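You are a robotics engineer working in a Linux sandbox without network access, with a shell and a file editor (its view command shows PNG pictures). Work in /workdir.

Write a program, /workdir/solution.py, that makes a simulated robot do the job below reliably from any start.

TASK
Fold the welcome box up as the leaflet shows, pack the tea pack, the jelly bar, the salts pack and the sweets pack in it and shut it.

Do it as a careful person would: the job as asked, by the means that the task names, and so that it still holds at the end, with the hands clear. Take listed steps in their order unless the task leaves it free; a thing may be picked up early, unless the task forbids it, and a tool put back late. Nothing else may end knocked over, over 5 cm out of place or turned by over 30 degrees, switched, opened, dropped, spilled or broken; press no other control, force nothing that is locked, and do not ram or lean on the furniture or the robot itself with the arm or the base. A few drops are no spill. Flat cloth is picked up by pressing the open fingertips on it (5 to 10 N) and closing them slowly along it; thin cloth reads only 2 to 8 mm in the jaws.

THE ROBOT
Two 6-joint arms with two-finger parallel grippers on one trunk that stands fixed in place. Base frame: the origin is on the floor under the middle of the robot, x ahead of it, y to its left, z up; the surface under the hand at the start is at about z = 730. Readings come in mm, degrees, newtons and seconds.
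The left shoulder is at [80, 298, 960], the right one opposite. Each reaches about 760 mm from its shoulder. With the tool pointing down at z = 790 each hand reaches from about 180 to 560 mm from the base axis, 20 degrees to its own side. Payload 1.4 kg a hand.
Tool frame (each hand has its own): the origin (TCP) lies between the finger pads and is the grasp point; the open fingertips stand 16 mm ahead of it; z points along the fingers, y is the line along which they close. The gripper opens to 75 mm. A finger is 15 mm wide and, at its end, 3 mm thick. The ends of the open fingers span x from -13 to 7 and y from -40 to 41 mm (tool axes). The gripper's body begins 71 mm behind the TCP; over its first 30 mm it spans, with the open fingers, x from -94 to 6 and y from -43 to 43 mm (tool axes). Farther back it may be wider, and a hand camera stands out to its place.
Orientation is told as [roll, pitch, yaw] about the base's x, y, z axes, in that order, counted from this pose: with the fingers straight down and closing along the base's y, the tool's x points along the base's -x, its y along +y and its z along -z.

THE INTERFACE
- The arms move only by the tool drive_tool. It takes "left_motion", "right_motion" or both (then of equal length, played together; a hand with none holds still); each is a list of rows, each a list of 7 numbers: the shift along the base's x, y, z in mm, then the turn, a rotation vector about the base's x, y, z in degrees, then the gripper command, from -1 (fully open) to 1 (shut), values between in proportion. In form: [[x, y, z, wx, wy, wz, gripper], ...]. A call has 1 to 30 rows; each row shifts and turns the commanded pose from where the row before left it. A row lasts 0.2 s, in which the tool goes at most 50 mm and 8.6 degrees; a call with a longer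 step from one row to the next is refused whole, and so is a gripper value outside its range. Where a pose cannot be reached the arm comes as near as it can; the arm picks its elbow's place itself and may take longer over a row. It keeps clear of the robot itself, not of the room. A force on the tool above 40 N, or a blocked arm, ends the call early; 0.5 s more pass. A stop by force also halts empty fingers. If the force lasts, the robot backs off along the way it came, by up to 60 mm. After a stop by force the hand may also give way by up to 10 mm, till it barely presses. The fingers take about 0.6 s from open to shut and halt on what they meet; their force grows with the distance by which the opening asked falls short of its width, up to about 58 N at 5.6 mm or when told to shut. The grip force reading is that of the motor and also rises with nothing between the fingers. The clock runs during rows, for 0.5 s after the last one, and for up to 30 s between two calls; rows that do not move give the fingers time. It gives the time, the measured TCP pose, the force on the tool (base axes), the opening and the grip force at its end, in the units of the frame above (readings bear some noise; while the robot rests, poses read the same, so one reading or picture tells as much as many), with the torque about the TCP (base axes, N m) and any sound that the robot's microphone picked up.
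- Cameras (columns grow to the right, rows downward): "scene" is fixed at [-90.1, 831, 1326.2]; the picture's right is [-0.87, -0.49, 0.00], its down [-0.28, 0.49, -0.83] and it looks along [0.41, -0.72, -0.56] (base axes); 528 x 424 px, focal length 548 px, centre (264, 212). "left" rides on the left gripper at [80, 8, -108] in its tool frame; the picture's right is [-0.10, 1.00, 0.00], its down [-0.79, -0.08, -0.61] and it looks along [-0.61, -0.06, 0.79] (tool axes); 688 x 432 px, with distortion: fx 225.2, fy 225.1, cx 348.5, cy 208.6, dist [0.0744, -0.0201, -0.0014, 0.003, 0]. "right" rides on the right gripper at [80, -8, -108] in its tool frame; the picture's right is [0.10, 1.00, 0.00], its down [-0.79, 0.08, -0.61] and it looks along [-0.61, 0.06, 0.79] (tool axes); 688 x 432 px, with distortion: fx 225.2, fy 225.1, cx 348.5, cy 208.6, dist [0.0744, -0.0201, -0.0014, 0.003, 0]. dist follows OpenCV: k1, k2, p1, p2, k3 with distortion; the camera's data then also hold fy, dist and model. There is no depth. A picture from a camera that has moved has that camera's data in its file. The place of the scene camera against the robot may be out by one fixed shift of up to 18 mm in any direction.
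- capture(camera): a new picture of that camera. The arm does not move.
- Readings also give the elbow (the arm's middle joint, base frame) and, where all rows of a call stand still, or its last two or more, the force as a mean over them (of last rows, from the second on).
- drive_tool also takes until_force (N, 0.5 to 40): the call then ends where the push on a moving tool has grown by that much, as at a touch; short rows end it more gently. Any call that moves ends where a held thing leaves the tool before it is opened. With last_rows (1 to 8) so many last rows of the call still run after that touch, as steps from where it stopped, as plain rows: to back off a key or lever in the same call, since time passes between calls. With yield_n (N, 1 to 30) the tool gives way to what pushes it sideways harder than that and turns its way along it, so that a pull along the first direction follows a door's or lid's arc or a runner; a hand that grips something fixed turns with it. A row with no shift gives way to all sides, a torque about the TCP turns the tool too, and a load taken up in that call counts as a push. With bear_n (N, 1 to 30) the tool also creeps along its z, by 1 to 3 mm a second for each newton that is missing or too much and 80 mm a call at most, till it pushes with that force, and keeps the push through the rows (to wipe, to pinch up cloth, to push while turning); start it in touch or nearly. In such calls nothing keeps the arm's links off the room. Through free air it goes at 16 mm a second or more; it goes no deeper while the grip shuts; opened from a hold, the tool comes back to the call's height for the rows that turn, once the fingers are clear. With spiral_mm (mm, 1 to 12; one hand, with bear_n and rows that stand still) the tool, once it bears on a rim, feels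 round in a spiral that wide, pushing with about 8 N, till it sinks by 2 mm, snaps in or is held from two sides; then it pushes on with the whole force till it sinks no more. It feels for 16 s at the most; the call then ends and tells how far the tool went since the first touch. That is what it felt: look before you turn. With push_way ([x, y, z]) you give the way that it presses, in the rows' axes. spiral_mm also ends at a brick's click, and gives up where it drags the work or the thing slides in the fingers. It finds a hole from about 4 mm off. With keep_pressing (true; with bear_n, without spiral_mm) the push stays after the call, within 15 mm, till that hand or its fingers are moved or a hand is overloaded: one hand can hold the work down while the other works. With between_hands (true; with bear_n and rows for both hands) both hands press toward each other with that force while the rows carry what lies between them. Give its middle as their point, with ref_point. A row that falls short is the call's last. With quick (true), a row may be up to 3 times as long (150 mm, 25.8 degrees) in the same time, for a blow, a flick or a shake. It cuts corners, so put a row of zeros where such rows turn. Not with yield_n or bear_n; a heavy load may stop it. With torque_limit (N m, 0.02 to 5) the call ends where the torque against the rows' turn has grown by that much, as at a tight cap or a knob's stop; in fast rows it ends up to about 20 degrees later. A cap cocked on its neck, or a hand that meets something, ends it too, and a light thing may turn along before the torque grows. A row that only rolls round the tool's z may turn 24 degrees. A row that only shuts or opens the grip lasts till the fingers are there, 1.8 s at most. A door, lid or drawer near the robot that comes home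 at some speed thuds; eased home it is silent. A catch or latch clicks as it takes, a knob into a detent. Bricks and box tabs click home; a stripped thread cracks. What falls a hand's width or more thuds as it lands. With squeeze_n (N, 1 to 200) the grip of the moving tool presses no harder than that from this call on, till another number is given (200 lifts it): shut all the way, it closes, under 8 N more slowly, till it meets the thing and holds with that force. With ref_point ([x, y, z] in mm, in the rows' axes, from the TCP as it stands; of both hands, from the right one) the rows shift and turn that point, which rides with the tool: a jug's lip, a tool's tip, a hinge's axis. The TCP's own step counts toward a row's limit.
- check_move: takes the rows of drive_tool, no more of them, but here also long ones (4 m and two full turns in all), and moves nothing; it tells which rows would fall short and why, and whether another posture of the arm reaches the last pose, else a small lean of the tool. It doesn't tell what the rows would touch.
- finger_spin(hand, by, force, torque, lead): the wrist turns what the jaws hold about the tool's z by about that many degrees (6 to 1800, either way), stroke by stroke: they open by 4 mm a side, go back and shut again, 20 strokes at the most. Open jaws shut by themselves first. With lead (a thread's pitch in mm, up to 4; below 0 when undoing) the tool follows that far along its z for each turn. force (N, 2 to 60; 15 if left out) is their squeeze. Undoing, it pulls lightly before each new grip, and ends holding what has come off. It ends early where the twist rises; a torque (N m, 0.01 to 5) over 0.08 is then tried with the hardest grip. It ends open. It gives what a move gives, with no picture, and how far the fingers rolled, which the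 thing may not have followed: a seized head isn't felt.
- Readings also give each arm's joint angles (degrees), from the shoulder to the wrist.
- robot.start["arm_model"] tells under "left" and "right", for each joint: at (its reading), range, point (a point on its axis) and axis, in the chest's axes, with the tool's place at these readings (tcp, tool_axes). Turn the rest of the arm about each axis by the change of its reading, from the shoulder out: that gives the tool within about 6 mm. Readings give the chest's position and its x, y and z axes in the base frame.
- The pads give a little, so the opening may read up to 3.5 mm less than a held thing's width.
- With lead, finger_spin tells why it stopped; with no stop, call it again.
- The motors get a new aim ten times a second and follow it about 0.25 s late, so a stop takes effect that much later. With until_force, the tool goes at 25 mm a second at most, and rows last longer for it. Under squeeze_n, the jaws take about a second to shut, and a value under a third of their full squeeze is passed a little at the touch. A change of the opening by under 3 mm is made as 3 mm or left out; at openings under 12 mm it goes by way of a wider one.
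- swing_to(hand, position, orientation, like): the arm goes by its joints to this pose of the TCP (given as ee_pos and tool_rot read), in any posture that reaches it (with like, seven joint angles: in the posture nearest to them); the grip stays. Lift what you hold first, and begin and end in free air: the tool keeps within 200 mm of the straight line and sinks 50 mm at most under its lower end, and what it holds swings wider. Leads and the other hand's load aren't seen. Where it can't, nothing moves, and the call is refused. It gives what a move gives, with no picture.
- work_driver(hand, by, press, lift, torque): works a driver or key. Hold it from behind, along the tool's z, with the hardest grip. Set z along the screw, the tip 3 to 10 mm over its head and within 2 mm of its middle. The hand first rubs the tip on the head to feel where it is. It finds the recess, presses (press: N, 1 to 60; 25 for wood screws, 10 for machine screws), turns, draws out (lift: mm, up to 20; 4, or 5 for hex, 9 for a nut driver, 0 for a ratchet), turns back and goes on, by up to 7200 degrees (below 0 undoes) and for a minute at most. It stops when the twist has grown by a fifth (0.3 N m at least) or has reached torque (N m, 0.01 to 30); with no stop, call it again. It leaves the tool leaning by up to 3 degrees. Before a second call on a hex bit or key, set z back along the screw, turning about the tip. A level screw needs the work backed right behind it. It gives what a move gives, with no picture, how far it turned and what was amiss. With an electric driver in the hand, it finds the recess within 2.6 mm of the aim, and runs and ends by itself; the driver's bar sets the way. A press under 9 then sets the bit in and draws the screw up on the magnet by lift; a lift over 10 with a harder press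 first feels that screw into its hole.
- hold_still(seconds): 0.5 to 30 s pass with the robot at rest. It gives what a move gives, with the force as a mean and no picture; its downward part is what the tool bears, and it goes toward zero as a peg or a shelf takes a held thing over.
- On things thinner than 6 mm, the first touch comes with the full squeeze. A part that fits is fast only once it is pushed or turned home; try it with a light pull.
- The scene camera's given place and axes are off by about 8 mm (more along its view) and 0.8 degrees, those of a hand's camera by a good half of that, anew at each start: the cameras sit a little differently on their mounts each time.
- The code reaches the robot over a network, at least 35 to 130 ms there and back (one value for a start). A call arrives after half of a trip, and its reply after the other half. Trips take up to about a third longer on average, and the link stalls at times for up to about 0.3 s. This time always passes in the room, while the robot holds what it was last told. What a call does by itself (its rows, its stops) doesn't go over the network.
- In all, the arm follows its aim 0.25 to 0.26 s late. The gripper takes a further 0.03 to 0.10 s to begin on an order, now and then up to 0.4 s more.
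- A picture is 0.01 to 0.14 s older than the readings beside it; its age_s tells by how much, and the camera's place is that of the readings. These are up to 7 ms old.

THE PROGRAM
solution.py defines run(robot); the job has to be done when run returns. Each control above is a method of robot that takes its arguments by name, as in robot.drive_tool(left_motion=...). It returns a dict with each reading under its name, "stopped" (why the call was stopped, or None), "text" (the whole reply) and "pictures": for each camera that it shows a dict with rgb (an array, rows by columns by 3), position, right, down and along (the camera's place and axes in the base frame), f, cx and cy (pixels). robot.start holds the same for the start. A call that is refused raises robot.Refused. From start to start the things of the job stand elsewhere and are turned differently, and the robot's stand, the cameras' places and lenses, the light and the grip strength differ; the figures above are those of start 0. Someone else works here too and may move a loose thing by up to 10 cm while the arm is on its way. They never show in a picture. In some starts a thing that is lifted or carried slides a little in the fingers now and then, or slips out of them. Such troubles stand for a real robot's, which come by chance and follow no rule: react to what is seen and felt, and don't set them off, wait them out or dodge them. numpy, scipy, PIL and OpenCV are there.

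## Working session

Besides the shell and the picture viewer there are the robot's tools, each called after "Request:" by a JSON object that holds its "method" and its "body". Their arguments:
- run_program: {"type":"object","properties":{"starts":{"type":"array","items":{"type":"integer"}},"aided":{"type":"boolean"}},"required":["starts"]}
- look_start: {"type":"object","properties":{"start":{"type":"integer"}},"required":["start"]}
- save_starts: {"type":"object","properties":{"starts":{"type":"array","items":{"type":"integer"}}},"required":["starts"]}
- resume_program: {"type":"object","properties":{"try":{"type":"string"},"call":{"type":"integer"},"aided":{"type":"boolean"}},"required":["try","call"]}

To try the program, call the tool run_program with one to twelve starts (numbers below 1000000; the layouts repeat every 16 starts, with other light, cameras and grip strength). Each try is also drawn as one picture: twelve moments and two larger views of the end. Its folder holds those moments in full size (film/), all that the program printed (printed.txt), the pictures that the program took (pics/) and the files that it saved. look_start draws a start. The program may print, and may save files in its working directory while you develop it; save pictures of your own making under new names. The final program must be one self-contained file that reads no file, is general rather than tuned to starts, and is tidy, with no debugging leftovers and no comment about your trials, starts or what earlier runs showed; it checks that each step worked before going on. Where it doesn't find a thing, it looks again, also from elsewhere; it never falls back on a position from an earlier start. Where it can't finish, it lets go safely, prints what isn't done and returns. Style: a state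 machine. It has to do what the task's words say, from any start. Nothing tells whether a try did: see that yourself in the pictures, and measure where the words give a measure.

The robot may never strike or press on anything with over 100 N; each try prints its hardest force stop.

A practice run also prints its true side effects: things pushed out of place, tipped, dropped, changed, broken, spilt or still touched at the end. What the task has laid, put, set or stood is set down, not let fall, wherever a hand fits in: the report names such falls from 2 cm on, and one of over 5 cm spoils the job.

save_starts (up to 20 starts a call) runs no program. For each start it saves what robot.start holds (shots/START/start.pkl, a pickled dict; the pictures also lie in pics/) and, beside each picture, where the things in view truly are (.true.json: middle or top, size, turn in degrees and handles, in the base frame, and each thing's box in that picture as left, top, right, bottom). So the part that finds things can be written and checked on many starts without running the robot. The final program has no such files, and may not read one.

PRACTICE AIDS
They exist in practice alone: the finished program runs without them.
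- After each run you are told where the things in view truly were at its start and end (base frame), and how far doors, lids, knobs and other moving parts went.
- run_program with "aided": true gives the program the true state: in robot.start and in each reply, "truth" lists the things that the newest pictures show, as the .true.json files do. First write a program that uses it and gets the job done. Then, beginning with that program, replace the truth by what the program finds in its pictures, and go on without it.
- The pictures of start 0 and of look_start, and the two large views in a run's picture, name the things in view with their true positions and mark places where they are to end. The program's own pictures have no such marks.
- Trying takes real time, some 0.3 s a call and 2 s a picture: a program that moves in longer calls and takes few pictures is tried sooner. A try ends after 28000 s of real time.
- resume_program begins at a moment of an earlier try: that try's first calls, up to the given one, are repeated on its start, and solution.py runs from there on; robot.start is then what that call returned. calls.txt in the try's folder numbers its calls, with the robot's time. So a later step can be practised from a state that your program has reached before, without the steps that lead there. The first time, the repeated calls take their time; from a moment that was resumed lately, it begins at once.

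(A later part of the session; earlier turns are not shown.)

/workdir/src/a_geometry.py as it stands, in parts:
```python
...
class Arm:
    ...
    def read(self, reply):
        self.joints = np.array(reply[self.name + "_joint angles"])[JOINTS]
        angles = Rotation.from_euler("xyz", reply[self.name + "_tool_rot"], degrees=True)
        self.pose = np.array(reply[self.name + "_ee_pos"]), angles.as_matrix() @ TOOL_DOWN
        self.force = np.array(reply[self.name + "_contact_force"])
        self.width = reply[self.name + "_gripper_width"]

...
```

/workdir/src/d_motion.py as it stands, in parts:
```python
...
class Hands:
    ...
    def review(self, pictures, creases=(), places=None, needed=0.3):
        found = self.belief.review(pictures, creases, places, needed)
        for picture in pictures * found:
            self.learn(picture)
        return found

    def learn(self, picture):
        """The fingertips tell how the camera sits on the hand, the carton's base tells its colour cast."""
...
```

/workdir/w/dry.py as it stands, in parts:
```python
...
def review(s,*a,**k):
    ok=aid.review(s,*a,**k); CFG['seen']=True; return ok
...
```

```bash
cd /workdir; cat src/k_job.py; cat w/aid.py w/lib.py
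```

```text
# ----------------------------------------------------------------------------- the job

class State(Enum):
    SURVEY = "finding the blank and the packs"
    CLEAR = "clearing the packs from around the blank"
    ALIGN = "sliding the blank into reach"
    BACK_WALL = "folding up the back wall"
    FRONT_WALL = "folding up the front wall"
    EARS = "folding in the ears"
    SIDE_WALLS = "folding up the side walls"
    LOCK = "locking the side walls"
    PACK = "packing"
    WINGS = "folding the lid's wings"
    LID = "shutting the lid"
    DONE = "done"


SURVEY_VIEWS = ((400, 170, 200), 0), ((270, 340, 220), 0), ((450, 320, 190), -90), ((330, 150, 200), -90)
ANY_PLACE = list(product((340, 480), (-100, 40, 180), range(-180, 180, 30)))


class Job:
    """Each state looks at what is believed, does the next piece of its work, checks it and names the next state."""

    def __init__(self, robot):
        self.hands, self.packs = Hands(robot), all_packs()
        self.belief = self.hands.belief
        self.state, self.attempts = State.SURVEY, Counter()
        self.leaflet, self.flat_place = np.zeros((0, 2)), None
        self.locked, self.packed, self.calibrated = [], [], False

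    def run(self):
        try:
            while self.state is not State.DONE:
                self.step()
        except Trouble as trouble:
            self.withdraw()
            states = list(State)
            print(f"Gave up: {trouble}. Not done:", "; ".join(state.value for state in states[states.index(self.state):-1]))

    def step(self):
        try:
            self.state = getattr(self, self.state.name.lower())()
        except (Interrupted, self.hands.robot.Refused) as reason:
            print(f"While {self.state.value}: {reason}")
            self.recover()

    def attempt(self, what, limit):
        self.attempts[what] += 1
        if self.attempts[what] > limit:
            raise Trouble(f"{self.state.value} didn't work")

    # -- looking

    def inspect(self, *creases):
        """With both hands clear, find the carton and these folds anew."""
        hands, found = self.hands, False
        for view in (parked, beside):
            hands.move({side: view(hands, side, 60) for side in SIDES})
            x, y, _, yaw = self.belief.place
            near = list(product(x + vec(-60, 0, 60), y + vec(-60, 0, 60), yaw + vec(-20, 0, 20)))
            found |= hands.review([hands.picture(side) for side in SIDES], creases, None if found else near)
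        park(hands, *SIDES)
        if not found and not hands.review(self.view_from(*SURVEY_VIEWS[1]), CREASES, ANY_PLACE):
            raise Trouble("the carton can't be made out")

    def view_from(self, point, yaw):
        self.hands.move({side: Goal(point * vec(1, side, 1) + TABLE * Z, attitude(side * yaw), 0) for side in SIDES})
        return [self.hands.picture(side) for side in SIDES]

    def find_packs(self, packs):
        for view in SURVEY_VIEWS[1:]:
            if any(pack.place is None for pack in packs):
                pictures = self.view_from(*view)
                for pack in packs:
                    pack.spot(pictures)
        if any(pack.place is None for pack in packs):
            raise Trouble("a pack can't be found")

    def angle(self, crease):
        return self.belief.angle(crease)

    def others(self, pack):
        return [other for other in self.packs if other is not pack and other.place is not None]

    def is_near(self, target, shift, twist):
        x, y, _, yaw = self.belief.place
        return np.hypot(x - target[0], y - target[1]) < shift and abs(wrap(yaw - target[2])) < twist

    def bring_to(self, target, shift=18, twist=7):
        """Slide the part-folded carton to where the hands can work on it."""
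        for _ in range(3):
            if self.is_near(target, shift, twist):
                break
            drag_tray(self.hands, target)
            self.inspect()

    # -- going wrong

    def withdraw(self):
        """Let go and bring both hands clear."""
        hands = self.hands
        for side in SIDES:
            for _ in range(2):
                try:
                    goal = hands.here(side)
                    width = min(OPEN, hands.arms[side].width + 16)
                    hands.move({side: goal.shifted(width=width)}, rest=1, squeeze_n=200)
                    back = -25 * goal.frame[:, 2] + 10 * Z
                    hands.move({side: [goal.shifted(back, width), goal.shifted(back + max(
                        TABLE + 120 - goal.point[2], 10) * Z + side * 20 * Y, width)]}, speed=90)
                    break
                except (Interrupted, hands.robot.Refused):
                    continue

    def recover(self):
        self.attempt("recovery", 12)
        self.withdraw()
        try:
            if self.state in (State.SURVEY, State.CLEAR, State.ALIGN):
                self.state = State.SURVEY
            else:
                self.inspect(*self.loose_creases())
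        except (Interrupted, self.hands.robot.Refused):
            self.recover()

    def loose_creases(self):
        """The folds that the present state may have changed."""
        def pairs(*names):
            return [(name, side) for name in names for side in SIDES]

        if self.state in (State.BACK_WALL, State.FRONT_WALL, State.EARS):
            return ["back", "front", "lid", *pairs("front ear", "back ear")]
        if self.state in (State.SIDE_WALLS, State.LOCK):
            return ["back", "front", *(crease for crease in pairs("outer", "top", "inner") if crease[1] not in self.locked)]
        return ["lid", "tuck", *pairs("wing")]

    # -- the states

    def survey(self):
        self.attempt("survey", 6)
        found = False
        for pack in self.packs:
            pack.place, pack.doubt = None, np.inf
        for index, view in enumerate(SURVEY_VIEWS):
            if index > 1 and found and all(pack.doubt < 5 for pack in self.packs):
                break
            pictures = self.view_from(*view)
            self.belief.note_floor(pictures)
            if found:
                self.hands.review(pictures)
            else:
                self.belief.loosen(100, 90)
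                found = self.hands.review(pictures, (), ANY_PLACE, needed=0.5)
            self.leaflet = np.vstack([self.leaflet, *map(leaflet_points, pictures)])
            for pack in self.packs:
                pack.spot(pictures, pack.doubt)
        if not found:
            return State.SURVEY
        near = self.leaflet[np.abs(self.leaflet[:, 1]) < 295]
        room = np.min(near[:, 0] - np.sqrt(295 ** 2 - near[:, 1] ** 2), initial=380)
        self.flat_place = vec(np.clip(min(room, max(self.belief.place[0], 355)), 300, 380), 0, 4)
        return State.CLEAR

    def swept(self):
        """Points of the table that the blank passes over, or where the hands work."""
        outline, start = np.vstack([EDGE_POINT[::3], *OUTLINES]), self.belief.place[[0, 1, 3]]
        shift, twist = self.flat_place[:2] - start[:2], wrap(self.flat_place[2] - start[2])
        shares = [(share, share * (abs(twist) <= 30)) for share in np.linspace(0, 1, 6)] + [(1, share) for share in np.linspace(0, 1, 12)]
        points = [(outline @ turn((start[2] + turned * twist) * Z).T)[:, :2] + start[:2] + shifted * shift for shifted, turned in shares]
        return np.vstack(points + [np.array(list(product(range(190, 531, 20), range(-250, 251, 20))))])

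    def clear(self):
        self.find_packs(self.packs)
        blocked = self.swept()
        for pack in self.packs:
            if pack.distance(blocked) < 22:
                self.attempt(("clear", pack.name), 5)
                set_aside(self.hands, pack, self.others(pack), np.vstack([blocked, self.leaflet]))
                return State.CLEAR
        return State.ALIGN

    def align(self):
        hands = self.hands
        if not self.is_near(self.flat_place, 16, 6):
            self.attempt("align", 9)
            hands.move({side: hands.here(side).shifted(max(TABLE + 110 - hands.here(side).point[2], 0) * Z) for side in SIDES})
            drag_flat(hands, self.flat_place)
            x, y, _, yaw = self.belief.place
            near = list(product(x + vec(-50, 0, 50), y + vec(-50, 0, 50), yaw + vec(-30, 0, 30)))
            return State.ALIGN if hands.review(self.view_from((340, 170, 180), 0), (), near, 0.45) else State.SURVEY
        for point, frame in (((0, 130, 150), attitude()), ((0, 100, 70), attitude(-90, 0, 0, 15)), ((10, 95, 50), attitude(0, 25, 0, 20))):
            hands.move({side: hands.at(side, point, frame, OPEN) for side in SIDES})
            for side in SIDES:
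                hands.look(side)
        park(hands, *SIDES)
        return State.BACK_WALL

    def working_hand(self, what):
        return LEFT if self.attempts[what] in (3, 4) else RIGHT

    def back_wall(self):
        hands, wall = self.hands, self.angle("back")
        if wall > 66:
            return State.FRONT_WALL
        self.attempt("back wall", 5)
        side = self.working_hand("back wall")
        if wall < 22:
            self.bring_to(self.flat_place * (1, 1, -side), 25, 10)
            lift_by_ear(hands, side, BACK, 44)
            wall, ear = 42, 33
        else:
            ear = self.angle(("back ear", side))
            pinch_ear(hands, side, BACK, wall, ear)
        bend_over(hands, side, BACK, wall, ear, vec(395, 0, -18 * side), vec(385, 0, 15))
        self.inspect("back", "lid", ("back ear", side))
        return State.BACK_WALL

    def front_wall(self):
        hands, wall = self.hands, self.angle("front")
        if wall > 68:
            return State.EARS
        self.attempt("front wall", 6)
        side = RIGHT
        if wall < 30:
            self.bring_to(vec(385, 0, 15))
            tip_up_front(hands, side)
        else:
            self.bring_to(vec(408, 0, -3), 22, 9)
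            wall, ear = wall + 8, self.angle(("front ear", side))
            pinch_ear(hands, side, FRONT, wall, ear)
            bend_over(hands, side, FRONT, wall, ear, vec(370, 0, -12), HOME)
        self.inspect("front", "back", ("front ear", side))
        return State.FRONT_WALL

    def ears(self):
        hands = self.hands
        for side in (RIGHT, LEFT):
            ends = [end for end in (BACK, FRONT) if self.angle((EAR_NAME[end], side)) < 62]
            if ends:
                self.attempt(("ears", side), 4)
                self.bring_to(HOME)
                hold_down(hands, -side)
                hands.look(side)
                for end in ends:
                    fold_ear(hands, side, end)
                park(hands, side)
                let_go(hands, -side)
                self.inspect("back", "front", *((name, side) for name in EAR_NAME.values()))
                return State.EARS
        return State.SIDE_WALLS

    def side_walls(self):
        hands = self.hands
        for side in (LEFT, RIGHT):
            if self.angle(("outer", side)) < 22:
                self.attempt(("side wall", side), 4)
                self.bring_to(HOME, 22, 9)
                hold_down(hands, -side, out=4)
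                raise_side(hands, side)
                park(hands, side)
                let_go(hands, -side)
                self.inspect(("outer", side), "back", "front")
                return State.SIDE_WALLS
        return State.LOCK

    def lock(self):
        hands = self.hands
        if len(self.locked) == 2:
            return State.PACK
        side = LEFT if self.locked else RIGHT
        self.attempt(("lock", side), 4)
        self.bring_to(HOME, 25, 10)
        if self.locked:
            clamp_side_wall(hands, -side)
        else:
            stand_front(hands, side)
            stand_back(hands, -side)
            release_front(hands, side)
        hands.look(side)
        if self.angle(("outer", side)) < 22:
            raise_side(hands, side)
        roll_side(hands, side)
        if press_home(hands, side):
            self.locked.append(side)
            for crease in ("outer", "top", "inner", "front ear", "back ear"):
                self.belief.expect((crease, side), 90, 1)
        release_pinch(hands, side)
        release_pinch(hands, -side)
        self.inspect(*self.loose_creases())
        return State.LOCK

    def pack(self):
        hands = self.hands
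        if len(self.packed) == len(self.packs):
            return State.WINGS
        pack = self.packs[len(self.packed)]
        self.attempt(("pack", pack.name), 7)
        if not self.packed:
            self.bring_to(HOME, 25, 10)
        self.find_packs([pack])
        park(hands, *SIDES)
        others = [other for other in self.others(pack) if other not in self.packed]
        grip = pick(hands, pack, others, final=True)
        if grip is None:
            set_aside(hands, pack, others, np.vstack([self.belief.place[:2], self.leaflet]))
        else:
            stow(hands, pack, grip)
            self.packed.append(pack)
            self.inspect()
        return State.PACK

    def wings(self):
        wings = [("wing", side) for side in SIDES]
        least = min(map(self.angle, wings))
        if least > 84:
            return State.LID
        self.attempt("wings", 5)
        if least < 40:
            roll_wings(self.hands)
        else:
            flatten_wings(self.hands)
        self.inspect("lid", *wings)
        return State.WINGS

    def lid(self):
        if self.angle("lid") > 84:
            return State.DONE
        self.attempt("lid", 1)
        shut_lid(self.hands, RIGHT)
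        self.inspect("lid", "tuck")
        return State.LID


def run(robot):
    Job(robot).run()
"""dev wrapper: logging, truth, checkpoints"""
import sys; sys.path.insert(0,'/workdir/w')
from lib import *
import builtins,re,traceback
def short(n):
    w=n.replace('welcome box ','').split(); return ''.join(x[0] for x in w).upper() if len(w)>1 or w[0]!='lid' else 'LID'
def fm(v): return '('+' '.join(f'{round(x)}' for x in v)+')'
def cname(n):
    return {'front':'FW','back':'BW','lid':'LID','tuck':'TF'}[n] if isinstance(n,str) else 'LR'[n[1]<0]+{'front ear':'FE','back ear':'BE','wing':'LW','outer':'OW','top':'WT','inner':'IW'}[n[0]]
class Spy:
    def __init__(s,robot):
        s.r=robot; s.start=robot.start; s.Refused=robot.Refused; s.n=0; s.T={}; s.now=[]; s.t=0; s.note(robot.start)
    def note(s,r):
        s.t=r.get('time_s',s.t)
        if r.get('truth'):
            s.now=r['truth']
            for t in r['truth']: s.T[t['name']]=t
    def __getattr__(s,k):
        f=getattr(s.r,k)
        def g(**kw):
            try: r=f(**kw)
            finally: s.n+=1
            s.note(r); s.last=r; return r
        return g
    def A(s,T=None): return {short(t['name']):t['now'] for t in (s.now if T is None else T) if 'now' in t}
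    def ang(s):
        b=s.T.get('welcome box')
        if not b: return ''
        return f"B{fm(np.array(b['centre'])-(0,0,731))}{wrap(b['yaw']+90):.0f}"+(f"/{b['tilt']}" if b['tilt'] else '')+' '+' '.join(f"{k}={v:.0f}" for k,v in sorted(s.A().items()) if abs(v)>2.5)
def where():
    f=sys._getframe(2)
    while f.f_code.co_filename.endswith(('d_motion.py','aid.py')) or f.f_code.co_name[0]=='<': f=f.f_back
    return f'{f.f_code.co_name}:{f.f_lineno}'
_drive,_look,_picture,_review,_step,_spot,_inspect=Hands.drive,Hands.look,Hands.picture,Hands.review,Job.step,Pack.spot,Job.inspect
CFG=dict(until=None,job=None,strict=0)
def drive(s,rows,opt):
    goals=dict(s.goal); c=s.clicks
    nt=s.note; first=[]
    def note(r):
        nt(r)
        if not first:
            first.append(r); first.append(' | '.join(f"{NAME[h][0]}{fm(s.point(h))} e{fm(s.miss(h))} F{fm(s.arms[h].force)}"+(f" w{s.arms[h].width:.1f}" if 0.5<s.arms[h].width<74 else '') for h in rows)+' '+s.robot.ang())
        return r
    s.note=note
    try: ok=_drive(s,rows,opt)
    finally: del s.note
    r=first[0]
    print(' ',s.robot.n,where(),first[1],r.get('heard',''))
    if not ok: print('!!',s.robot.n,where(),(r['stopped'] or '')[:90],' '.join(l[l.find('row'):][:130] for l in r['text'].split('\n') if 'out of reach' in l))
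    return ok
def picture(s,side):
    p=_picture(s,side); n=p.n=s.robot.n; p.truth=s.robot.now
    pickle.dump(dict(side=side,state=dump(s),truth=s.robot.now,where=where(),data={k:v for k,v in s.robot.last['pictures'][NAME[side]].items()}),open(f'p{n:03d}.pkl','wb'))
    return p
def perr(s):
    t=s.robot.T.get('welcome box'); b=s.belief
    return fm(np.r_[b.place[:2]-t['centre'][:2],wrap(b.place[3]-t['yaw']-90)]) if t else ''
def look(s,side):
    p0=s.here(side).point; p=_look(s,side); b=s.belief
    cv2.imwrite(f'o{p.n:03d}.jpg',overlay(b,p,f'{p.n} {NAME[side]}')[...,::-1]); A=s.robot.A()
    print(' ',p.n,where(),'look',NAME[side][0],'d',fm(s.here(side).point-p0),'err',perr(s),' '.join(f'{cname(n)}~{b.angle(n):.0f}/{A[cname(n)]:.0f}' for n in CREASES if cname(n) in A and abs(b.angle(n)-A[cname(n)])>4))
    return p
def review(s,pictures,creases=(),places=None,needed=.3):
    pickle.dump(dict(state=dump(s),pics=[p.n for p in pictures],creases=creases,places=places,needed=needed),open(f'r{pictures[0].n:03d}.pkl','wb'))
    ok=_review(s,pictures,creases,places,needed); b=s.belief; A={}
    for p in pictures: cv2.imwrite(f'o{p.n:03d}.jpg',overlay(b,p,f'{p.n} {NAME[p.side]}')[...,::-1]); A.update(s.robot.A(p.truth))
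    print('=',pictures[0].n,'review',f'{b.agreement:.2f}','' if ok else 'LOST','P',fm(b.place[[0,1,3]]),'err',perr(s),' '.join(f"{cname(n)}~{b.angle(n):.0f}/{A.get(cname(n),np.nan):.0f}" for n in CREASES if n in creases and max(abs(b.angle(n)),abs(A.get(cname(n),0)))>3 or abs(b.angle(n)-A.get(cname(n),b.angle(n)))>6))
    return ok
def spot(s,pictures,*a):
    ok=_spot(s,pictures,*a); t=CFG['job'].hands.robot.T.get(s.name)
    if ok or not a: print('  spot',s.name[:3],*((fm(s.place),f'{s.doubt:.1f}','err',fm(np.r_[s.place[:2]-t['centre'][:2],wrap(s.place[2]-t['yaw'],180)]) if t else '') if ok else ['none']))
    return ok
def step(s):
    r=s.hands.robot; CFG['job']=s
    pickle.dump(dict(job=dumpjob(s),n=r.n,t=r.t,T=r.T),open(f'mark_{r.n}.pkl','wb')); n=r.n; st=s.state
    if CFG['until'] and s.state.name==CFG['until']: s.state=State.DONE; return
    if CFG['strict'] and s.attempts['recovery']>=CFG['strict']: s.state=State.DONE; return
    _step(s)
    if r.n>n: print('#',st.name,f'calls {n}-{r.n} t={r.t:.0f}',r.ang())
Hands.drive,Hands.look,Hands.picture,Hands.review,Job.step,Pack.spot=drive,look,picture,review,step,spot
def dump(s): return pickle.dumps({k:v for k,v in s.__dict__.items() if k not in('robot','reply','note')})
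def undump(robot,blob):
    s=Hands.__new__(Hands); s.__dict__.update(pickle.loads(blob)); s.robot=robot; return s
def dumpjob(j): return dump(j.hands),pickle.dumps({k:v for k,v in j.__dict__.items() if k not in('hands','belief')})
def resume(robot,run,n):
    m=pickle.load(open(glob.glob(f'/workdir/runs/{run}*/mark_{n}.pkl')[0],'rb')); robot.n=m['n']; robot.T={**m['T'],**robot.T}
    j=Job(robot); j.hands=undump(robot,m['job'][0]); j.belief=j.hands.belief; j.__dict__.update(pickle.loads(m['job'][1])); CFG['job']=j; return j
def main(f):
    def run(robot):
        o=open('out.txt','w',buffering=1); p=builtins.print
        builtins.print=lambda *a,**k: p(*a,**{**k,'file':o})
        try: f(Spy(robot))
        except Exception: print('EXC',traceback.format_exc())
        builtins.print=p
    return run
import glob,os,sys,pickle,time
import numpy as np
np.set_printoptions(precision=1,suppress=True,linewidth=170)
def load(g,d='/workdir/src'):
    for f in sorted(glob.glob(d+'/[a-z]_*.py')): exec(compile(open(f).read(),f,'exec'),g)
load(globals())
def overlay(b,pic,name=None,zoom=1,allp=False):
    im=cv2.resize(np.clip(pic.rgb,0,255).astype(np.uint8),None,fx=zoom,fy=zoom,interpolation=cv2.INTER_CUBIC)
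    pa,pts,al,ou,hid=b.visible_edges(pic,b.frames)
    for p,h in zip(pic.project(pts),hid): cv2.circle(im,tuple(np.round((p+.5)*zoom-.5).astype(int)),0 if zoom==1 else 1,(255,0,0) if h else (0,255,255),-1)
    if name: cv2.putText(im,name,(4,14),0,0.5,(255,255,0))
    return im
def sheet(ims,cols,f='/workdir/w/t.png',sc=1):
    ims=[cv2.resize(i,None,fx=sc,fy=sc,interpolation=cv2.INTER_AREA) for i in ims]
    ims=ims+[0*ims[0]]*(-len(ims)%cols)
    cv2.imwrite(f,np.vstack([np.hstack(ims[i:i+cols]) for i in range(0,len(ims),cols)])[...,::-1])
```

```bash
cd /workdir; python - <<'E'
import re
p='src/d_motion.py'; s=open(p).read()
s=s.replace("""        found = self.belief.review(pictures, creases, places, needed)
        for picture in pictures * found:
            self.learn(picture)
        return found
""","""        if not self.belief.review(pictures, creases, places, needed):
            return False
        for picture in pictures:
            self.learn(picture)
        return True
""")
open(p,'w').write(s)
E
time timeout 500 python w/dry.py 0 DONE 13 2>&1 | tail -50 | cut -c1-200
```

```text
== start 13
# SURVEY calls 0-6 t=3 
# CLEAR calls 6-17 t=16 
# CLEAR calls 17-28 t=26 
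# ALIGN calls 28-38 t=35 
# BACK_WALL calls 38-68 t=86 
# FRONT_WALL calls 68-94 t=131 
# FRONT_WALL calls 94-113 t=160 
# EARS calls 113-138 t=204 
# EARS calls 138-163 t=247 
# SIDE_WALLS calls 163-184 t=280 
# SIDE_WALLS calls 184-205 t=312 
# LOCK calls 205-268 t=390 
# LOCK calls 268-331 t=468 
# LOCK calls 331-394 t=545 
# LOCK calls 394-457 t=623 
Gave up: locking the side walls didn't work. Not done: locking the side walls; packing; folding the lid's wings; shutting the lid
real	1m1.995s
user	1m22.887s
sys	0m0.399s
```

```bash
cd /workdir; cat src/c_vision.py
```

```text
# ----------------------------------------------------------------------------- pictures

GREY, BROWN = vec(1.04, 1, 0.915), vec(1.13, 1, 0.75)


class Picture:
    """A picture with its lens and the place where its camera is believed to be."""

    def __init__(self, data, side, balance=None):
        self.side = side
        self.raw = data["rgb"].astype(np.float32)
        self.rgb = self.raw * (first_balance(self.raw) if balance is None else balance).astype(np.float32)
        self.height, self.breadth = self.rgb.shape[:2]
        self.focus = vec(data["f"], data.get("fy", data["f"]))
        self.centre = vec(data["cx"], data["cy"])
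        self.lens = np.array(data.get("dist", [0.0] * 5), float)
        axes = Rotation.from_matrix(np.array([data["right"], data["down"], data["along"]]).T).as_matrix()
        self.given = np.array(data["position"], float), axes
        self.eye, self.axes = self.given
        self.card = cardness(self.rgb)

    def project(self, points):
        local = (points - self.eye) @ self.axes
        depth = np.maximum(local[..., 2], 1e-3)
        x, y = local[..., 0] / depth, local[..., 1] / depth
        k1, k2, p1, p2, k3 = self.lens
        r2 = np.minimum(x * x + y * y, 4.0)
        gain = 1 + r2 * (k1 + r2 * (k2 + r2 * k3))
        bent = x * gain + 2 * p1 * x * y + p2 * (r2 + 2 * x * x), y * gain + p1 * (r2 + 2 * y * y) + 2 * p2 * x * y
        return np.stack(bent, axis=-1) * self.focus + self.centre

    def rays(self, pixels):
        matrix = np.array([[self.focus[0], 0, self.centre[0]], [0, self.focus[1], self.centre[1]], [0, 0, 1]])
        flat = cv2.undistortPoints(np.asarray(pixels, np.float64).reshape(-1, 1, 2), matrix, self.lens)[:, 0]
        return np.c_[flat, np.ones(len(flat))] @ self.axes.T

    def shows(self, points, margin=4):
        pixels = self.project(points)
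        inside = (pixels > margin) & (pixels < vec(self.breadth, self.height) - margin)
        return inside.all(axis=-1) & (((points - self.eye) @ self.axes)[..., 2] > 20)

    def slopes(self, points):
        """Pixels per mm of a shift of each point along x, y and z."""
        return np.stack([self.project(points + 0.5 * d) - self.project(points - 0.5 * d) for d in (X, Y, Z)], axis=-1)

    def across(self, points, along, outward):
        """The direction across each edge in the picture, and the pixels that a mm along x, y and z goes that way."""
        slopes = self.slopes(points)
        tangent = np.einsum("nij,nj->ni", slopes, along)
        across = np.c_[-tangent[:, 1], tangent[:, 0]] / np.linalg.norm(tangent, axis=1)[:, None]
        pulls = np.einsum("ni,nij->nj", across, slopes)
        sense = np.sign(np.sum(pulls * outward, axis=1))[:, None]
        return across * sense, pulls * sense

    def find_edges(self, points, across, reach, inner):
        """Search across each edge for where the card ends or, at an inner edge, where its shade changes."""
        reach = reach[:, None]
        steps = np.arange(-np.ceil(reach.max()) - 3, np.ceil(reach.max()) + 3.01, 0.5)
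        spots = self.project(points)[:, None] + across[:, None] * steps[:, None]
        red, card, steps = sample(self.rgb[..., 0], spots), sample(self.card, spots) > 0.5, steps[6:-6]
        drop = np.abs(red[:, 4:-8] - red[:, 8:-4]) * card[:, :-12] * (card[:, 12:] == inner[:, None])
        drop *= np.abs(steps) <= reach
        best = np.argmax(drop * np.exp(-(steps / reach) ** 2), axis=1)
        peak = drop[np.arange(len(best)), best]
        near = np.maximum(drop - 0.6 * peak[:, None], 0) * (np.abs(steps - steps[best][:, None]) < 2.1)
        return (near @ steps) / (near.sum(axis=1) + 1e-9), peak > 10

    def on_level(self, pixels, height):
        """Where the rays of these pixels come down to that height."""
        rays = self.rays(pixels)
        return self.eye + rays * ((height - self.eye[2]) / np.minimum(rays[:, 2], -1e-3))[:, None]


class Sketch:
    """A small, undistorted copy of a picture: 1 where it shows card, -1 where not, 0 where it can't tell."""

    FOCUS, CENTRE = 70.0, vec(105, 66)

    def __init__(self, picture, belief):
        self.eye, self.axes = picture.eye, picture.axes
        grid = np.stack(np.meshgrid(*(np.arange(2 * half) for half in self.CENTRE)), axis=-1)
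        points = self.eye + 400 * np.c_[(grid.reshape(-1, 2) - self.CENTRE) / self.FOCUS, np.ones(grid.size // 2)] @ self.axes.T
        pixels = picture.project(points)
        votes = (2 * sample(picture.card, pixels) - 1) * picture.shows(points) * ~belief.behind_hands(picture, points)
        floor = picture.on_level(pixels, TABLE)[:, 0] < belief.table_edge
        self.votes = np.where(floor, np.minimum(votes, 0), votes).reshape(grid.shape[:2])

    def score(self, corners):
        local = (corners - self.eye) @ self.axes
        pixels = np.round(8 * (self.CENTRE + self.FOCUS * local[:, :2] / np.maximum(local[:, 2:], 10))).astype(np.int32)
        mask = np.zeros(self.votes.shape, np.uint8)
        for first, last in OUTLINE_SPANS:
            cv2.fillConvexPoly(mask, pixels[first:last], 1, shift=3)
        around = cv2.dilate(mask, np.ones((7, 7))) > mask
        return self.votes[mask > 0].sum() - 2 * np.maximum(self.votes[around], 0).sum()


def sample(image, pixels):
    return ndimage.map_coordinates(image, [pixels[..., 1], pixels[..., 0]], order=1, mode="nearest")


def ramp(value, low, high):
    return np.clip((value - low) / (high - low), 0, 1)


def first_balance(rgb):
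    """Channel gains that take out the colour cast, judged by the dim, nearly grey pixels."""
    top, bottom = rgb.max(axis=-1), rgb.min(axis=-1)
    grey = rgb[(top > 40) & (top < 110) & (bottom > 0.68 * top)]
    gains = GREY / grey.mean(axis=0) if len(grey) > 500 else np.ones(3)
    return gains / gains[1]


def cardness(rgb):
    """From 0 to 1: how much each pixel looks like brown card, in light or shade."""
    red, green, blue = np.moveaxis(cv2.GaussianBlur(rgb, (0, 0), 0.8), -1, 0)
    warm = (red - blue) / (red + 25)
    hue = (green - blue) / np.maximum(red - blue, 1)
    return ramp(warm, 0.14, 0.22) * ramp(warm, 0.66, 0.56) * ramp(hue, 0.3, 0.42) * ramp(hue, 1.0, 0.88)


# ----------------------------------------------------------------------------- what is believed

OFFSET, SAG, PLAY, MOUNT = slice(0, 6), slice(6, 12), slice(12, 18), slice(18, 24)
ARM_PART = {LEFT: slice(0, 24), RIGHT: slice(24, 48)}
PLACE, ANGLES = slice(48, 52), slice(52, 52 + len(CREASES))
PLAY_SPREAD = 0.4


class Belief:
    """Kalman filter over the errors of both arms and their cameras, the carton's place and its folds."""

    def __init__(self, arms):
        self.arms = arms
        arm = [2.5] * 5 + [4.0] + [0.01, 0.2, 0.3, 0.6, 0.6, 0.3] + [PLAY_SPREAD] * 6 + [4.0] * 3 + [0.5] * 3
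        self.cov = np.diag(np.r_[arm, arm, 30, 30, 2, 10, [0.1] * len(CREASES)] ** 2)
        self.state = np.zeros(len(self.cov))
        self.state[PLACE][2] = TABLE + CARD / 2
        self.table_edge = -np.inf
        self.seen_at = {side: arms[side].joints for side in SIDES}

    # -- the carton

    @property
    def place(self):
        return self.state[PLACE]

    @property
    def frames(self):
        return fold(self.place, self.state[ANGLES])

    def angle(self, name):
        return self.state[ANGLES][CREASES.index(name)]

    def spread(self, name):
        index = ANGLES.start + CREASES.index(name)
        return np.sqrt(self.cov[index, index])

    def reset(self, index, value, spread):
        self.state[index] = value
        self.cov[index, :] = self.cov[:, index] = 0
        self.cov[index, index] = spread ** 2

    def expect(self, name, angle, spread):
        self.reset(ANGLES.start + CREASES.index(name), angle, spread)

    def expect_place(self, x, y, yaw, shift, twist):
        for index, value, spread in ((0, x, shift), (1, y, shift), (3, yaw, twist)):
            self.reset(PLACE.start + index, value, spread)

    def loosen(self, shift, twist):
        for index, spread in ((0, shift), (1, shift), (3, twist)):
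            self.cov[PLACE.start + index, PLACE.start + index] += spread ** 2

    # -- the arms

    def joint_error(self, side, joints):
        part = self.state[ARM_PART[side]]
        kept = np.exp(-np.abs(joints - self.seen_at[side]) / 8)
        return part[OFFSET] + part[SAG] * self.arms[side].sag_levers(joints) + part[PLAY] * kept

    def true_pose(self, side):
        arm = self.arms[side]
        return arm.chain(arm.joints + self.joint_error(side, arm.joints))[:2]

    def forget_play(self, side):
        """The play of a joint is a new one after it has moved."""
        joints = self.arms[side].joints
        kept = np.ones(len(self.state))
        kept[ARM_PART[side]][PLAY] = np.exp(-np.abs(joints - self.seen_at[side]) / 8) * 0.9
        self.state *= kept
        self.cov = self.cov * np.outer(kept, kept) + np.diag((1 - kept ** 2) * PLAY_SPREAD ** 2)
        self.seen_at[side] = joints

    def aim(self, picture):
        """Put the picture's camera where it truly is."""
        side, mount = picture.side, self.state[ARM_PART[picture.side]][MOUNT]
        (tcp, frame), (true_tcp, true_frame) = self.arms[side].chain(self.arms[side].joints)[:2], self.true_pose(side)
        picture.eye = true_tcp + true_frame @ (frame.T @ (picture.given[0] - tcp) + mount[:3])
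        picture.axes = true_frame @ turn(mount[3:]) @ frame.T @ picture.given[1]

    def camera_jacobian(self, picture, points, pulls, riding=False):
        """Change of pulls . point with the state, as the camera sees it; riding points move with the tool."""
        side, arm, jac = picture.side, self.arms[picture.side], np.zeros((len(points), len(self.state)))
        _, frame, axes, pivots = arm.chain(arm.joints + self.joint_error(side, arm.joints))
        part = jac[:, ARM_PART[side]]
        if not riding:
            swing = -np.radians(np.einsum("nji,ni->nj", np.cross(axes, points[:, None] - pivots), pulls))
            part[:, OFFSET] = part[:, PLAY] = swing
            part[:, SAG] = swing * arm.sag_levers(arm.joints)
        part[:, MOUNT] = -np.c_[pulls @ frame, np.radians(np.cross(points - picture.eye, pulls) @ frame)]
        return jac

    def carton_jacobian(self, frames, panels, points, pulls):
        jac = np.zeros((len(points), len(self.state)))
        jac[:, PLACE] = np.c_[pulls, np.radians(np.cross(points - self.place[:3], pulls)[:, 2])]
        for index, name in enumerate(CREASES):
            axis, pivot = crease_line(frames, name)
            jac[:, ANGLES.start + index] = np.radians(np.cross(points - pivot, pulls) @ axis) * MOVED_BY[panels, index]
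        return jac

    def correct(self, prior, jac, misses, weights):
        """One Gauss-Newton step; returns the covariance that goes with it."""
        cov = np.linalg.inv(np.linalg.inv(self.cov) + (jac.T * weights) @ jac)
        self.state = prior + cov @ (jac.T * weights) @ (misses + jac @ (self.state - prior))
        return (cov + cov.T) / 2

    # -- measuring

    def visible_edges(self, picture, frames, crease=None):
        """The edge samples (of what a crease moves) that show: panel, point, two directions, whether card lies behind."""
        chosen = np.s_[:] if crease is None else MOVED_BY[EDGE_PANEL, CREASES.index(crease)]
        panels, slot = EDGE_PANEL[chosen], EDGE_SLOT[chosen]
        axes = np.array([frame[0] for frame in frames.values()])[panels]
        origins = np.array([frame[1] for frame in frames.values()])[panels]
        points = np.einsum("nij,nj->ni", axes, EDGE_POINT[chosen]) + origins
        normals = np.einsum("nij,nj->ni", axes, EDGE_NORMAL[chosen])
        along = np.cross(axes[:, :, 2], normals)
        outward = np.cross(along, points - picture.eye)
        outward *= (np.sign(np.sum(outward * normals, axis=1)) / np.linalg.norm(outward, axis=1))[:, None]
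        points = points + axes[:, :, 2] * (np.sign(np.sum(outward * axes[:, :, 2], axis=1)) * CARD / 2)[:, None]
        beside = np.minimum(*(first_hit(frames, picture.eye, points + d * outward, panels) for d in (0.3, 2.5)))
        gap = (beside - 1) * np.linalg.norm(points - picture.eye, axis=1)
        free = (gap > np.where(slot, -4, 10)) & picture.shows(points)
        free[free] = ~self.behind_hands(picture, points[free])
        return panels[free], points[free], along[free], outward[free], (np.isfinite(gap) & ~slot)[free]

    def fit(self, picture):
        """Fit the carton's edges to the picture; returns how many points of its outline agree, and of how many."""
        self.forget_play(picture.side)
        prior, cov, agree = self.state.copy(), self.cov, np.zeros(0, bool)
        for share in (2.5, 1.6, 0.9, 0.5, 0.25, 0.1, 0.0):
            self.aim(picture)
            frames = self.frames
            panels, points, along, outward, inner = self.visible_edges(picture, frames)
            if len(points) < 10:
                break
            across, pulls = picture.across(points, along, outward)
            jac = self.camera_jacobian(picture, points, pulls) + self.carton_jacobian(frames, panels, points, pulls)
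            reach = np.clip(share * np.sqrt(np.sum(jac @ self.cov * jac, axis=1)), 2.5, 40)
            misses, found = picture.find_edges(points, across, reach, inner)
            found &= ~inner | (reach < 9)
            start = self.state.copy()
            for _ in range(4):
                left = misses - jac @ (self.state - start)
                weights = found / (1 + (left / (reach / 4)) ** 2) / np.where(inner, 2.5, 1.5) ** 2
                cov = self.correct(prior, jac, left, weights)
            agree = (found & (np.abs(left) < 1.5))[~inner]
        self.cov = cov
        self.aim(picture)
        return int(agree.sum()), len(agree)

    def support(self, pictures, crease, angle):
        """How many more of the edges that a crease moves are found than missed, with the crease at this angle."""
        angles, score = self.state[ANGLES].copy(), 0.0
        angles[CREASES.index(crease)] = angle
        frames = fold(self.place, angles)
        for picture in pictures:
            _, points, along, outward, inner = self.visible_edges(picture, frames, crease)
            if len(points):
                across = picture.across(points, along, outward)[0]
                found = picture.find_edges(points, across, np.full(len(points), 2.0), inner)[1]
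                score += np.sum(found - np.where(inner, 0.4, 0.6))
        return score

    def search(self, pictures, creases=(), places=None):
        """Match the carton's silhouette, from each of these places and over the whole swing of these creases."""
        sketches = [Sketch(picture, self) for picture in pictures]
        indices, expected = [4 + CREASES.index(crease) for crease in creases], self.state[PLACE.start:].copy()

        def score(guess):
            frames = fold(guess[:4], guess[4:]).values()
            corners = np.vstack([outline @ axes.T + origin for outline, (axes, origin) in zip(OUTLINES, frames)])
            return sum(sketch.score(corners) for sketch in sketches) - 0.3 * np.abs(guess - expected)[4:].sum()

        def climb(guess, steps, movable):
            best = score(guess)
            for step in steps:
                moves = [sign * step / (1 if index < 2 else 2) * np.eye(len(guess))[index]
                         for index in movable for sign in SIDES]
                for _ in range(6):
                    before = best
                    for move in moves:
                        trial = score(guess + move)
                        if trial > best:
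                            best, guess = trial, guess + move
                    if best == before:
                        break
            return guess

        def refine(guess):
            for _ in range(2):
                for index in indices:
                    swings = [np.r_[guess[:index], angle, guess[index + 1:]] for angle in range(0, 130, 8)]
                    guess = max([guess] + swings, key=score)
                guess = climb(guess, (12, 6, 3), [0, 1, 3])
            return climb(guess, (8, 4, 2), [0, 1, 3] + indices)

        guesses = [climb(np.r_[x, y, expected[2], yaw, expected[4:]], (32, 16), (0, 1, 3)) for x, y, yaw in places or []]
        guess = max(map(refine, [expected] + sorted(guesses, key=score)[-2:]), key=score)
        guess[3] = wrap(guess[3])
        self.expect_place(*guess[[0, 1, 3]], 6, 2.5)
        for crease, index in zip(creases, indices):
            self.expect(crease, guess[index], 7)

    def review(self, pictures, creases=(), places=None, needed=0.3):
        """Find the carton and these folds anew; False, and nothing is learnt, if too little of its outline agrees."""
        before = self.state.copy(), self.cov.copy()
        self.search(pictures, creases, places)
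        state, cov = self.state.copy(), self.cov.copy()
        for picture in pictures:
            self.fit(picture)
        for crease in creases:
            angles = [self.angle(crease), *np.arange(-9.0, 125, 3)]
            scores = [self.support(pictures, crease, angle) for angle in angles]
            if max(scores) > scores[0] + 5:
                self.expect(crease, angles[np.argmax(scores)], 3)
        self.state[:PLACE.start], self.cov = state[:PLACE.start], cov
        agree, total = np.sum([self.fit(picture) for picture in pictures], axis=0)
        self.agreement = agree / max(total, 60)
        if self.agreement < needed:
            self.state, self.cov = before
        return self.agreement >= needed

    def note_floor(self, pictures):
        """The wooden floor in front of the table looks like card."""
        for x in range(120, 330, 6):
            points = np.array([(x, y, TABLE) for y in range(-600, 601, 20)])
            card = np.hstack([sample(picture.card, picture.project(points[picture.shows(points)])) for picture in pictures])
            if len(card) > 20 and card.mean() > 0.6:
                self.table_edge = max(self.table_edge, x + 20)

    def behind_hands(self, picture, points):
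        """Which points the fingers or the hands' bodies may hide."""
        hidden = np.zeros(len(points), bool)
        rays = points - picture.eye
        lengths = np.linalg.norm(rays, axis=1)
        for side in SIDES:
            tcp, frame = self.true_pose(side)
            half = self.arms[side].width / 2
            balls = [(-3 - 0.45 * d, s * (half + 2 + 0.16 * d), 15 - d, 5 + 0.33 * d)
                     for s in SIDES for d in (0, 5, 11, 18, 27, 38, 52, 68)]
            balls += [(-35, y, -85, 48) for y in (-25, 25)] + [(-44, 0, z, 45) for z in (-130, -170, -210)]
            balls = np.array(balls + [(80, 0, -108, 35)] * int(np.linalg.norm(tcp - picture.eye) > 170))
            centres = tcp + balls[:, :3] @ frame.T - picture.eye
            depth = np.clip(rays @ centres.T / lengths[:, None], 0, lengths[:, None])
            gap = np.sum(centres ** 2, axis=1) - 2 * depth * (rays @ centres.T) / lengths[:, None] + depth ** 2
            hidden |= (gap < balls[:, 3] ** 2).any(axis=1)
        return hidden

    def fit_fingertips(self, picture):
        """Where the fingertips show against card, they tell how the camera sits on the hand."""
        side, (tcp, frame) = picture.side, self.true_pose(picture.side)
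        for finger in SIDES:
            point = tcp + frame @ (SEEN_TIP + finger * (self.arms[side].width / 2 + 1.0) * Y)
            self.aim(picture)
            pixel, found = picture.project(point), find_fingertip(picture, picture.project(point))
            if found is not None:
                jac = self.camera_jacobian(picture, np.array([point] * 2), picture.slopes(point), riding=True)
                if (found - pixel) @ np.linalg.solve(jac @ self.cov @ jac.T + np.eye(2), found - pixel) < 12:
                    self.cov = self.correct(self.state.copy(), jac, found - pixel, np.ones(2))


def find_fingertip(picture, pixel, size=24, zoom=4):
    """The top of the dark point that reaches into a window of card from below."""
    left, top = np.round(pixel).astype(int) - size
    window = np.s_[top:top + 2 * size, left:left + 2 * size]
    red = cv2.resize(picture.rgb[window][..., 0], None, fx=zoom, fy=zoom, interpolation=cv2.INTER_CUBIC)
    labels, _ = ndimage.label(red < (np.percentile(red, 3) + np.median(red)) / 2)
    bottom = labels[-1][labels[-1] > 0]
    if not len(bottom):
        return None
    rows, columns = np.nonzero(labels == np.bincount(bottom).argmax())
    found = (vec(columns[rows < rows.min() + 1.5 * zoom].mean(), rows.min()) + 0.5) / zoom - 0.5 + (left, top)
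    around = found + 6 * np.array([(-1.2, 0.6), (-1, 0), (-0.7, -0.7), (0, -1), (0.7, -0.7), (1, 0), (1.2, 0.6)])
    return found if rows.min() > 2 * zoom and sample(picture.card, around).min() > 0.5 else None
```

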